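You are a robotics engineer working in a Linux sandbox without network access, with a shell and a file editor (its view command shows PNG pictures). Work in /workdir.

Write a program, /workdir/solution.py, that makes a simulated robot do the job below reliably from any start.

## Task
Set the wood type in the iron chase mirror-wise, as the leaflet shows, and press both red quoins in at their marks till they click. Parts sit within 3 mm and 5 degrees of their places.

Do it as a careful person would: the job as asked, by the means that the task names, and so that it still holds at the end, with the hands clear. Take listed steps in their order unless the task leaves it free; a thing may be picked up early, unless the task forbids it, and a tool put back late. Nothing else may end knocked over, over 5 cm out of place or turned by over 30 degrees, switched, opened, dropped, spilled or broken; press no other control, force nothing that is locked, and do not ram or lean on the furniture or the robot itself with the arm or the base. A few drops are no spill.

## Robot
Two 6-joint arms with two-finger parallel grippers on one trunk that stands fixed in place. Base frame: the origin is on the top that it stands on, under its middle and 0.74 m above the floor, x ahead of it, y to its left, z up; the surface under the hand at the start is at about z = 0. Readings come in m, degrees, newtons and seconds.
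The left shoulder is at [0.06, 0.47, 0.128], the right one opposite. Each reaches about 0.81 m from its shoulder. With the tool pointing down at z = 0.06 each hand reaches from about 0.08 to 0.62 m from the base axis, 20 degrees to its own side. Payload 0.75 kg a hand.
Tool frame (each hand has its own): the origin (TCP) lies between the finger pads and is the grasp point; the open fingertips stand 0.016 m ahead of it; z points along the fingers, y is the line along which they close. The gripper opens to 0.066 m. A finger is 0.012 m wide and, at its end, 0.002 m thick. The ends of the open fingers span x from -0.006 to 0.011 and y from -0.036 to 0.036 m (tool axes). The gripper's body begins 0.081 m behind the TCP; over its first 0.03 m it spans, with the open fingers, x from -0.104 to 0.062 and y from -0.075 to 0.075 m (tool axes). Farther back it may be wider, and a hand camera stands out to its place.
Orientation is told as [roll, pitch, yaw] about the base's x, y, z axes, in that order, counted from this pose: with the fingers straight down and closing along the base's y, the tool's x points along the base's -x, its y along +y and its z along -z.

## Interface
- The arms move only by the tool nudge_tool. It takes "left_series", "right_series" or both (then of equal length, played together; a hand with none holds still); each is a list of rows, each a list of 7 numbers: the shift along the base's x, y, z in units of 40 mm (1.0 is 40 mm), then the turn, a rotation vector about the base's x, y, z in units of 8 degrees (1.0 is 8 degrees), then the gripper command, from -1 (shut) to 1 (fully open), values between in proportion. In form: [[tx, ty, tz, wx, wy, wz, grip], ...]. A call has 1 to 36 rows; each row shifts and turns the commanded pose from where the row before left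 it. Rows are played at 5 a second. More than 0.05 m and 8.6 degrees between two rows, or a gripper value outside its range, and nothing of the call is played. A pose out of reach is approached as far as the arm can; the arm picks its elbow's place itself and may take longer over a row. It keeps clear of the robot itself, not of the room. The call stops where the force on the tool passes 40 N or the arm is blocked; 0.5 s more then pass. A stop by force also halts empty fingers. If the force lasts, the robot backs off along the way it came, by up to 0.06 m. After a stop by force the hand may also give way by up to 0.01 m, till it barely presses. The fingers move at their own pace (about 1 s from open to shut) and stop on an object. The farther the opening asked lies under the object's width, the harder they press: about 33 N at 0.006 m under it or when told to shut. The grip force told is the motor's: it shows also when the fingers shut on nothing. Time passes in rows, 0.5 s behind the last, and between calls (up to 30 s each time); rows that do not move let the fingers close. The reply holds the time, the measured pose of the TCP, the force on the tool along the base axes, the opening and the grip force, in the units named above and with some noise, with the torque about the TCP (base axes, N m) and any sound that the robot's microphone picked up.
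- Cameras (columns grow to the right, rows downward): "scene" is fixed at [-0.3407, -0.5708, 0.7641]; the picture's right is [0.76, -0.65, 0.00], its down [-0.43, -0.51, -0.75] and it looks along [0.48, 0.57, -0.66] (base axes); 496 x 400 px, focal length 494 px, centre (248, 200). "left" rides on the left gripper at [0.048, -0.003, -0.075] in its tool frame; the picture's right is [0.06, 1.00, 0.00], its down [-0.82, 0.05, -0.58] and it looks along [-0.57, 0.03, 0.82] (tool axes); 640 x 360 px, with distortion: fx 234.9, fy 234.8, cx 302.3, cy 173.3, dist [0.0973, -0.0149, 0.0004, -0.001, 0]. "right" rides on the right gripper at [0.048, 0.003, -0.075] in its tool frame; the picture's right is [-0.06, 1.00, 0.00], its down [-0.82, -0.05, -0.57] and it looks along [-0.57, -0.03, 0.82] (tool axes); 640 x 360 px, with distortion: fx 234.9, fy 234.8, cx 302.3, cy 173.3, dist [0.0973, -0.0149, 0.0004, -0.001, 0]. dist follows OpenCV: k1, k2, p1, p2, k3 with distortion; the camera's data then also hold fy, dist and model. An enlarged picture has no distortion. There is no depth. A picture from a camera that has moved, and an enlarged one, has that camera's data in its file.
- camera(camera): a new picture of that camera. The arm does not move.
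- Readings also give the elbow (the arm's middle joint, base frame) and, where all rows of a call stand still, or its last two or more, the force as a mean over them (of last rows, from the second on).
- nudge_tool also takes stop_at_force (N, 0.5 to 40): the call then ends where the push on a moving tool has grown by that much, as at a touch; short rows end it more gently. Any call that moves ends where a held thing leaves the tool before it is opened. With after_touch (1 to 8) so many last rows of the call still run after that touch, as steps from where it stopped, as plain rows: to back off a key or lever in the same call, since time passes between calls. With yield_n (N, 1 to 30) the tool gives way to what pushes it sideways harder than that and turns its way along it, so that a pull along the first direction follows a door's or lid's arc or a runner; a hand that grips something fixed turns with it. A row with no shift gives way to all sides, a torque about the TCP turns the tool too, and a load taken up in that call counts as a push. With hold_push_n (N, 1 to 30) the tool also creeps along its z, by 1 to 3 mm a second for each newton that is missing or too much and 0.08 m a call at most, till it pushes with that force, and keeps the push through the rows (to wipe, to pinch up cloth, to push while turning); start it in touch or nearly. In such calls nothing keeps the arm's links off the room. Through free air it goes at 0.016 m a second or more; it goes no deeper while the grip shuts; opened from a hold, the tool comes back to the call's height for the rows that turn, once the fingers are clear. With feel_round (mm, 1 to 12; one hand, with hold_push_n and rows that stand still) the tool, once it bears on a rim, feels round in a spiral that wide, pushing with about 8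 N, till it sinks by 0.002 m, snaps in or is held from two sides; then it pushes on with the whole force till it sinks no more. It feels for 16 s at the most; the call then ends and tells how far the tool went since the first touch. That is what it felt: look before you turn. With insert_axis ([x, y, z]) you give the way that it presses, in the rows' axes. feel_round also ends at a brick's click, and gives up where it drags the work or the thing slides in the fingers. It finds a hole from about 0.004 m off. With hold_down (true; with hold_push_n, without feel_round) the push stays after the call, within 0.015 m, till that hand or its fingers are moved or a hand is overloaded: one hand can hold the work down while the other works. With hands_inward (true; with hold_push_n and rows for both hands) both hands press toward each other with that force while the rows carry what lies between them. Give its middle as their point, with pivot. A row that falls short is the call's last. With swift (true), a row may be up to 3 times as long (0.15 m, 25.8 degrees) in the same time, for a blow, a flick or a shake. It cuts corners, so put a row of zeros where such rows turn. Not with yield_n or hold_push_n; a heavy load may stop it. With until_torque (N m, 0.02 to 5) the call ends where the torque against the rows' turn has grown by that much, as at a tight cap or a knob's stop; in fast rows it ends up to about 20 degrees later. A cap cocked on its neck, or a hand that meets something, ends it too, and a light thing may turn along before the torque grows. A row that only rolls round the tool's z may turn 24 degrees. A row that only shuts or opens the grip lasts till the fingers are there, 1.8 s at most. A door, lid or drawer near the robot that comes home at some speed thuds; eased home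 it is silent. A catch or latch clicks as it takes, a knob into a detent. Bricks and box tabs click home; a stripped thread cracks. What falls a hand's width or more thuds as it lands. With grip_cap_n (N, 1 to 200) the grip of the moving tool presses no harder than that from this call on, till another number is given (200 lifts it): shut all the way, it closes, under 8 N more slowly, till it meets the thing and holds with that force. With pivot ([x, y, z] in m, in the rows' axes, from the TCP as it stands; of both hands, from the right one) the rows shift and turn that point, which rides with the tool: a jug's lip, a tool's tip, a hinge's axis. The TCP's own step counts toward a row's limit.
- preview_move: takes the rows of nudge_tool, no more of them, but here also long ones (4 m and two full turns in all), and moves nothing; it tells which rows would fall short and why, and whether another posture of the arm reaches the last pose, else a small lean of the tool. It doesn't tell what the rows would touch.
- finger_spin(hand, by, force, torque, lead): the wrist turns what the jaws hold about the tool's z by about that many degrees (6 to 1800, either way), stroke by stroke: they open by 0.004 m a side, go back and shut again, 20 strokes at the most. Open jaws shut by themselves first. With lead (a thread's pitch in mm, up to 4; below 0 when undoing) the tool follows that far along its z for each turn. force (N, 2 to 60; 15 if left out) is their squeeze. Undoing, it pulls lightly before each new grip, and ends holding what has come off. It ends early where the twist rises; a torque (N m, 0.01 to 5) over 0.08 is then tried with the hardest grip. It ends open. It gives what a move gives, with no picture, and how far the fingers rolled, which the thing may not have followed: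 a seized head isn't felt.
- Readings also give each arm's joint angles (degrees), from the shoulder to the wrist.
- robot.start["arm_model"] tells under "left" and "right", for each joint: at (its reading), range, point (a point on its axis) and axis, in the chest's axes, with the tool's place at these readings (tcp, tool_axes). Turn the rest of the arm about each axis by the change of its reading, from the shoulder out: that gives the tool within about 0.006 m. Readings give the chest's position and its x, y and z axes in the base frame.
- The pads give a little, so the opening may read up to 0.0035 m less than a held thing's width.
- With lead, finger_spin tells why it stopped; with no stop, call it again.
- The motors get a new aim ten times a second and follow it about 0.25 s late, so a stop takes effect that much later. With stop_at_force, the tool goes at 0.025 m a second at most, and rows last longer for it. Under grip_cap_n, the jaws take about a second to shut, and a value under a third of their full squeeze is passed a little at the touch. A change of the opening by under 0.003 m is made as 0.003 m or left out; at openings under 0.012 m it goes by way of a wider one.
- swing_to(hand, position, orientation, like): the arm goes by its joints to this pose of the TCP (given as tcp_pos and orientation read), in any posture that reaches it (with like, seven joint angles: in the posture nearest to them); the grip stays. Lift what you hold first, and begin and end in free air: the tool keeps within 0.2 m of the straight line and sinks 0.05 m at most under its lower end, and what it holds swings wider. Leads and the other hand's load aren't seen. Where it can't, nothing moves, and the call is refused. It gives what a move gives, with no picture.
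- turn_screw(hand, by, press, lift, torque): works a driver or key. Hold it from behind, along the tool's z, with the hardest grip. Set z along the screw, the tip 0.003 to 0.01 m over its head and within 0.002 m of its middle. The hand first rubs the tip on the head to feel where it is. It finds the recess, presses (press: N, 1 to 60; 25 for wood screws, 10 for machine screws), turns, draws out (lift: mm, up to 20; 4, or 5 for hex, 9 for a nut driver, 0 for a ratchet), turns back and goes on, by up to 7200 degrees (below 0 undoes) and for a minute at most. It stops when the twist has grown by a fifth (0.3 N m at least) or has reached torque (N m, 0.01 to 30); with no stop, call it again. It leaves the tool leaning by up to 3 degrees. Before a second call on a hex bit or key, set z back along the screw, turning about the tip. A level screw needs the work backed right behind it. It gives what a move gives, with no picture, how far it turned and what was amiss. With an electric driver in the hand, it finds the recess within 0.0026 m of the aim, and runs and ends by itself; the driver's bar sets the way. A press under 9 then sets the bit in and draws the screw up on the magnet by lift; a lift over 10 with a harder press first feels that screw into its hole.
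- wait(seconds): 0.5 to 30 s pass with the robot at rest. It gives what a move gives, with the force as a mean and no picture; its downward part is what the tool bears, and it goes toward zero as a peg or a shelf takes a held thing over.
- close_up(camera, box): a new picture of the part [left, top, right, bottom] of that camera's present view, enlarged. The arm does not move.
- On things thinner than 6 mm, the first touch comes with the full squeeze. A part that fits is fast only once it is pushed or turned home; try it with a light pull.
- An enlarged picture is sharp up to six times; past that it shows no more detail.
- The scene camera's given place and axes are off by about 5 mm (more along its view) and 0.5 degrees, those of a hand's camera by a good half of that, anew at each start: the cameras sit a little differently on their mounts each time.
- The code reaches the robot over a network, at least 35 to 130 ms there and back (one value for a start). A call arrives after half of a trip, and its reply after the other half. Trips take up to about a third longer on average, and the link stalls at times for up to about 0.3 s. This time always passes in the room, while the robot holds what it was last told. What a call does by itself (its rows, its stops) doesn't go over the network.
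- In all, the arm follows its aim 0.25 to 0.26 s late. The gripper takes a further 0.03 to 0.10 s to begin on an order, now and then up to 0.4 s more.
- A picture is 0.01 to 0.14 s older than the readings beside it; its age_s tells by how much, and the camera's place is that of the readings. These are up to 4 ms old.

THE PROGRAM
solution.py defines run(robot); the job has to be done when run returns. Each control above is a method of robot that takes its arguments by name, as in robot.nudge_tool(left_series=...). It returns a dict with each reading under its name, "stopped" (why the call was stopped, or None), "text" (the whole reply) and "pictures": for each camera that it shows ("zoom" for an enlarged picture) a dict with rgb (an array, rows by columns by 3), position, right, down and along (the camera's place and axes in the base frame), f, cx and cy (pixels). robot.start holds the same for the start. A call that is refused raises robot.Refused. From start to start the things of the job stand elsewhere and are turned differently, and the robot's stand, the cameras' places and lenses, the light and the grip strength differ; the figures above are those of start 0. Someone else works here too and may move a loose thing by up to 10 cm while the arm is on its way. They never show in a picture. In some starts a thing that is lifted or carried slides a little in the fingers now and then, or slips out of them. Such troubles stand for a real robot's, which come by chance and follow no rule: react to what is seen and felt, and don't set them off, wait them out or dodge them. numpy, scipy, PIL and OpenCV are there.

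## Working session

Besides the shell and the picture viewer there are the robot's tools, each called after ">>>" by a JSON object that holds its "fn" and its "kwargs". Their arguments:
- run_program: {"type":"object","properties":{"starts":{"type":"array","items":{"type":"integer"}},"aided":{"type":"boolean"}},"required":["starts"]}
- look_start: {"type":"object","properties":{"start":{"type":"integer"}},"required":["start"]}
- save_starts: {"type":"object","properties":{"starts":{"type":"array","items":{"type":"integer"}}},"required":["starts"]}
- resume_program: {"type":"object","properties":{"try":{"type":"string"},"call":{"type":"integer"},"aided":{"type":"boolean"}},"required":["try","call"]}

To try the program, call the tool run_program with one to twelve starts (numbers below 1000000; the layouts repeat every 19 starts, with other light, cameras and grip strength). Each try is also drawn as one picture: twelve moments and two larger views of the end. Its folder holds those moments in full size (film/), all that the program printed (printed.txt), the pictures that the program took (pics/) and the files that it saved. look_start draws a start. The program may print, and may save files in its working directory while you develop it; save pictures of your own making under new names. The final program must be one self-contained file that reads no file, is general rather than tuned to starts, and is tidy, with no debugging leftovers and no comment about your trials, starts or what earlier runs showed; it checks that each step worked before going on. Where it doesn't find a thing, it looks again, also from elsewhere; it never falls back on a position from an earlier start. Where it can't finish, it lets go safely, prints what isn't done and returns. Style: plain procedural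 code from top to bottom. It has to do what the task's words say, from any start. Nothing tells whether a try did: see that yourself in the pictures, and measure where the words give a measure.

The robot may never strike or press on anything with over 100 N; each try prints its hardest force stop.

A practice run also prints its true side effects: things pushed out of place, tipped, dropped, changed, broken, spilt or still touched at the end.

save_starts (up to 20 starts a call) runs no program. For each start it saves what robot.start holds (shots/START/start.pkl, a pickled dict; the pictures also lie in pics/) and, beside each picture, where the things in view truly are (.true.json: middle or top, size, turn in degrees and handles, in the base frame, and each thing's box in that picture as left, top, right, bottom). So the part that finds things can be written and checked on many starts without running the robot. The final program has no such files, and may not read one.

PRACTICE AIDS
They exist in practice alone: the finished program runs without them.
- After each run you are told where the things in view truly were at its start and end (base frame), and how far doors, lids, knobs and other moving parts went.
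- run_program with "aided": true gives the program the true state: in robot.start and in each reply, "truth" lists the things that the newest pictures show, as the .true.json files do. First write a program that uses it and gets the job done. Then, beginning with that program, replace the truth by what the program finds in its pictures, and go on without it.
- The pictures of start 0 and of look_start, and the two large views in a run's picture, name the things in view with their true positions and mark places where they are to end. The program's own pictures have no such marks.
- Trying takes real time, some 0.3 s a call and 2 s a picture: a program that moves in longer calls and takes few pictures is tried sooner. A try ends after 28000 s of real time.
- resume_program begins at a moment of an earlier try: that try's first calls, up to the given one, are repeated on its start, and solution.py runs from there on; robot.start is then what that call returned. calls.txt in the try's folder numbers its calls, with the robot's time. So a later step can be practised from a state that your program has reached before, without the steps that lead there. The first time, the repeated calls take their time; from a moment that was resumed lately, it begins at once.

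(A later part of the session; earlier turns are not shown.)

View /workdir/view/a.png

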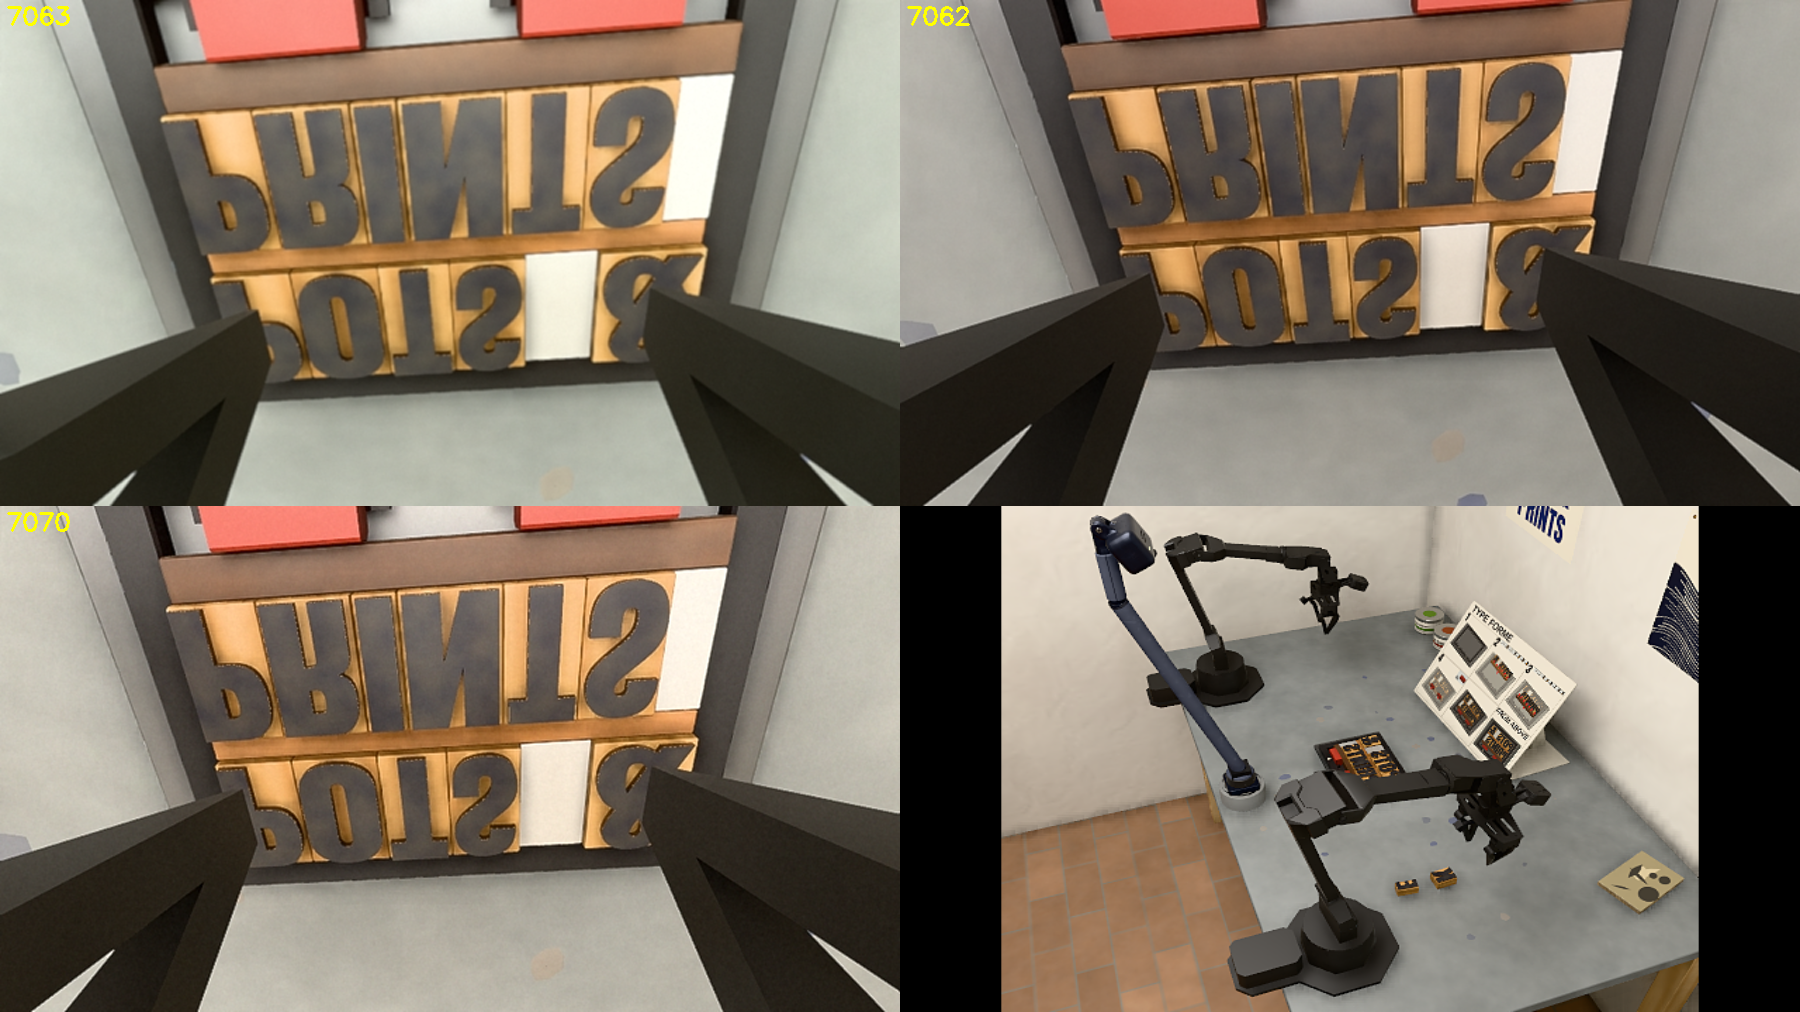

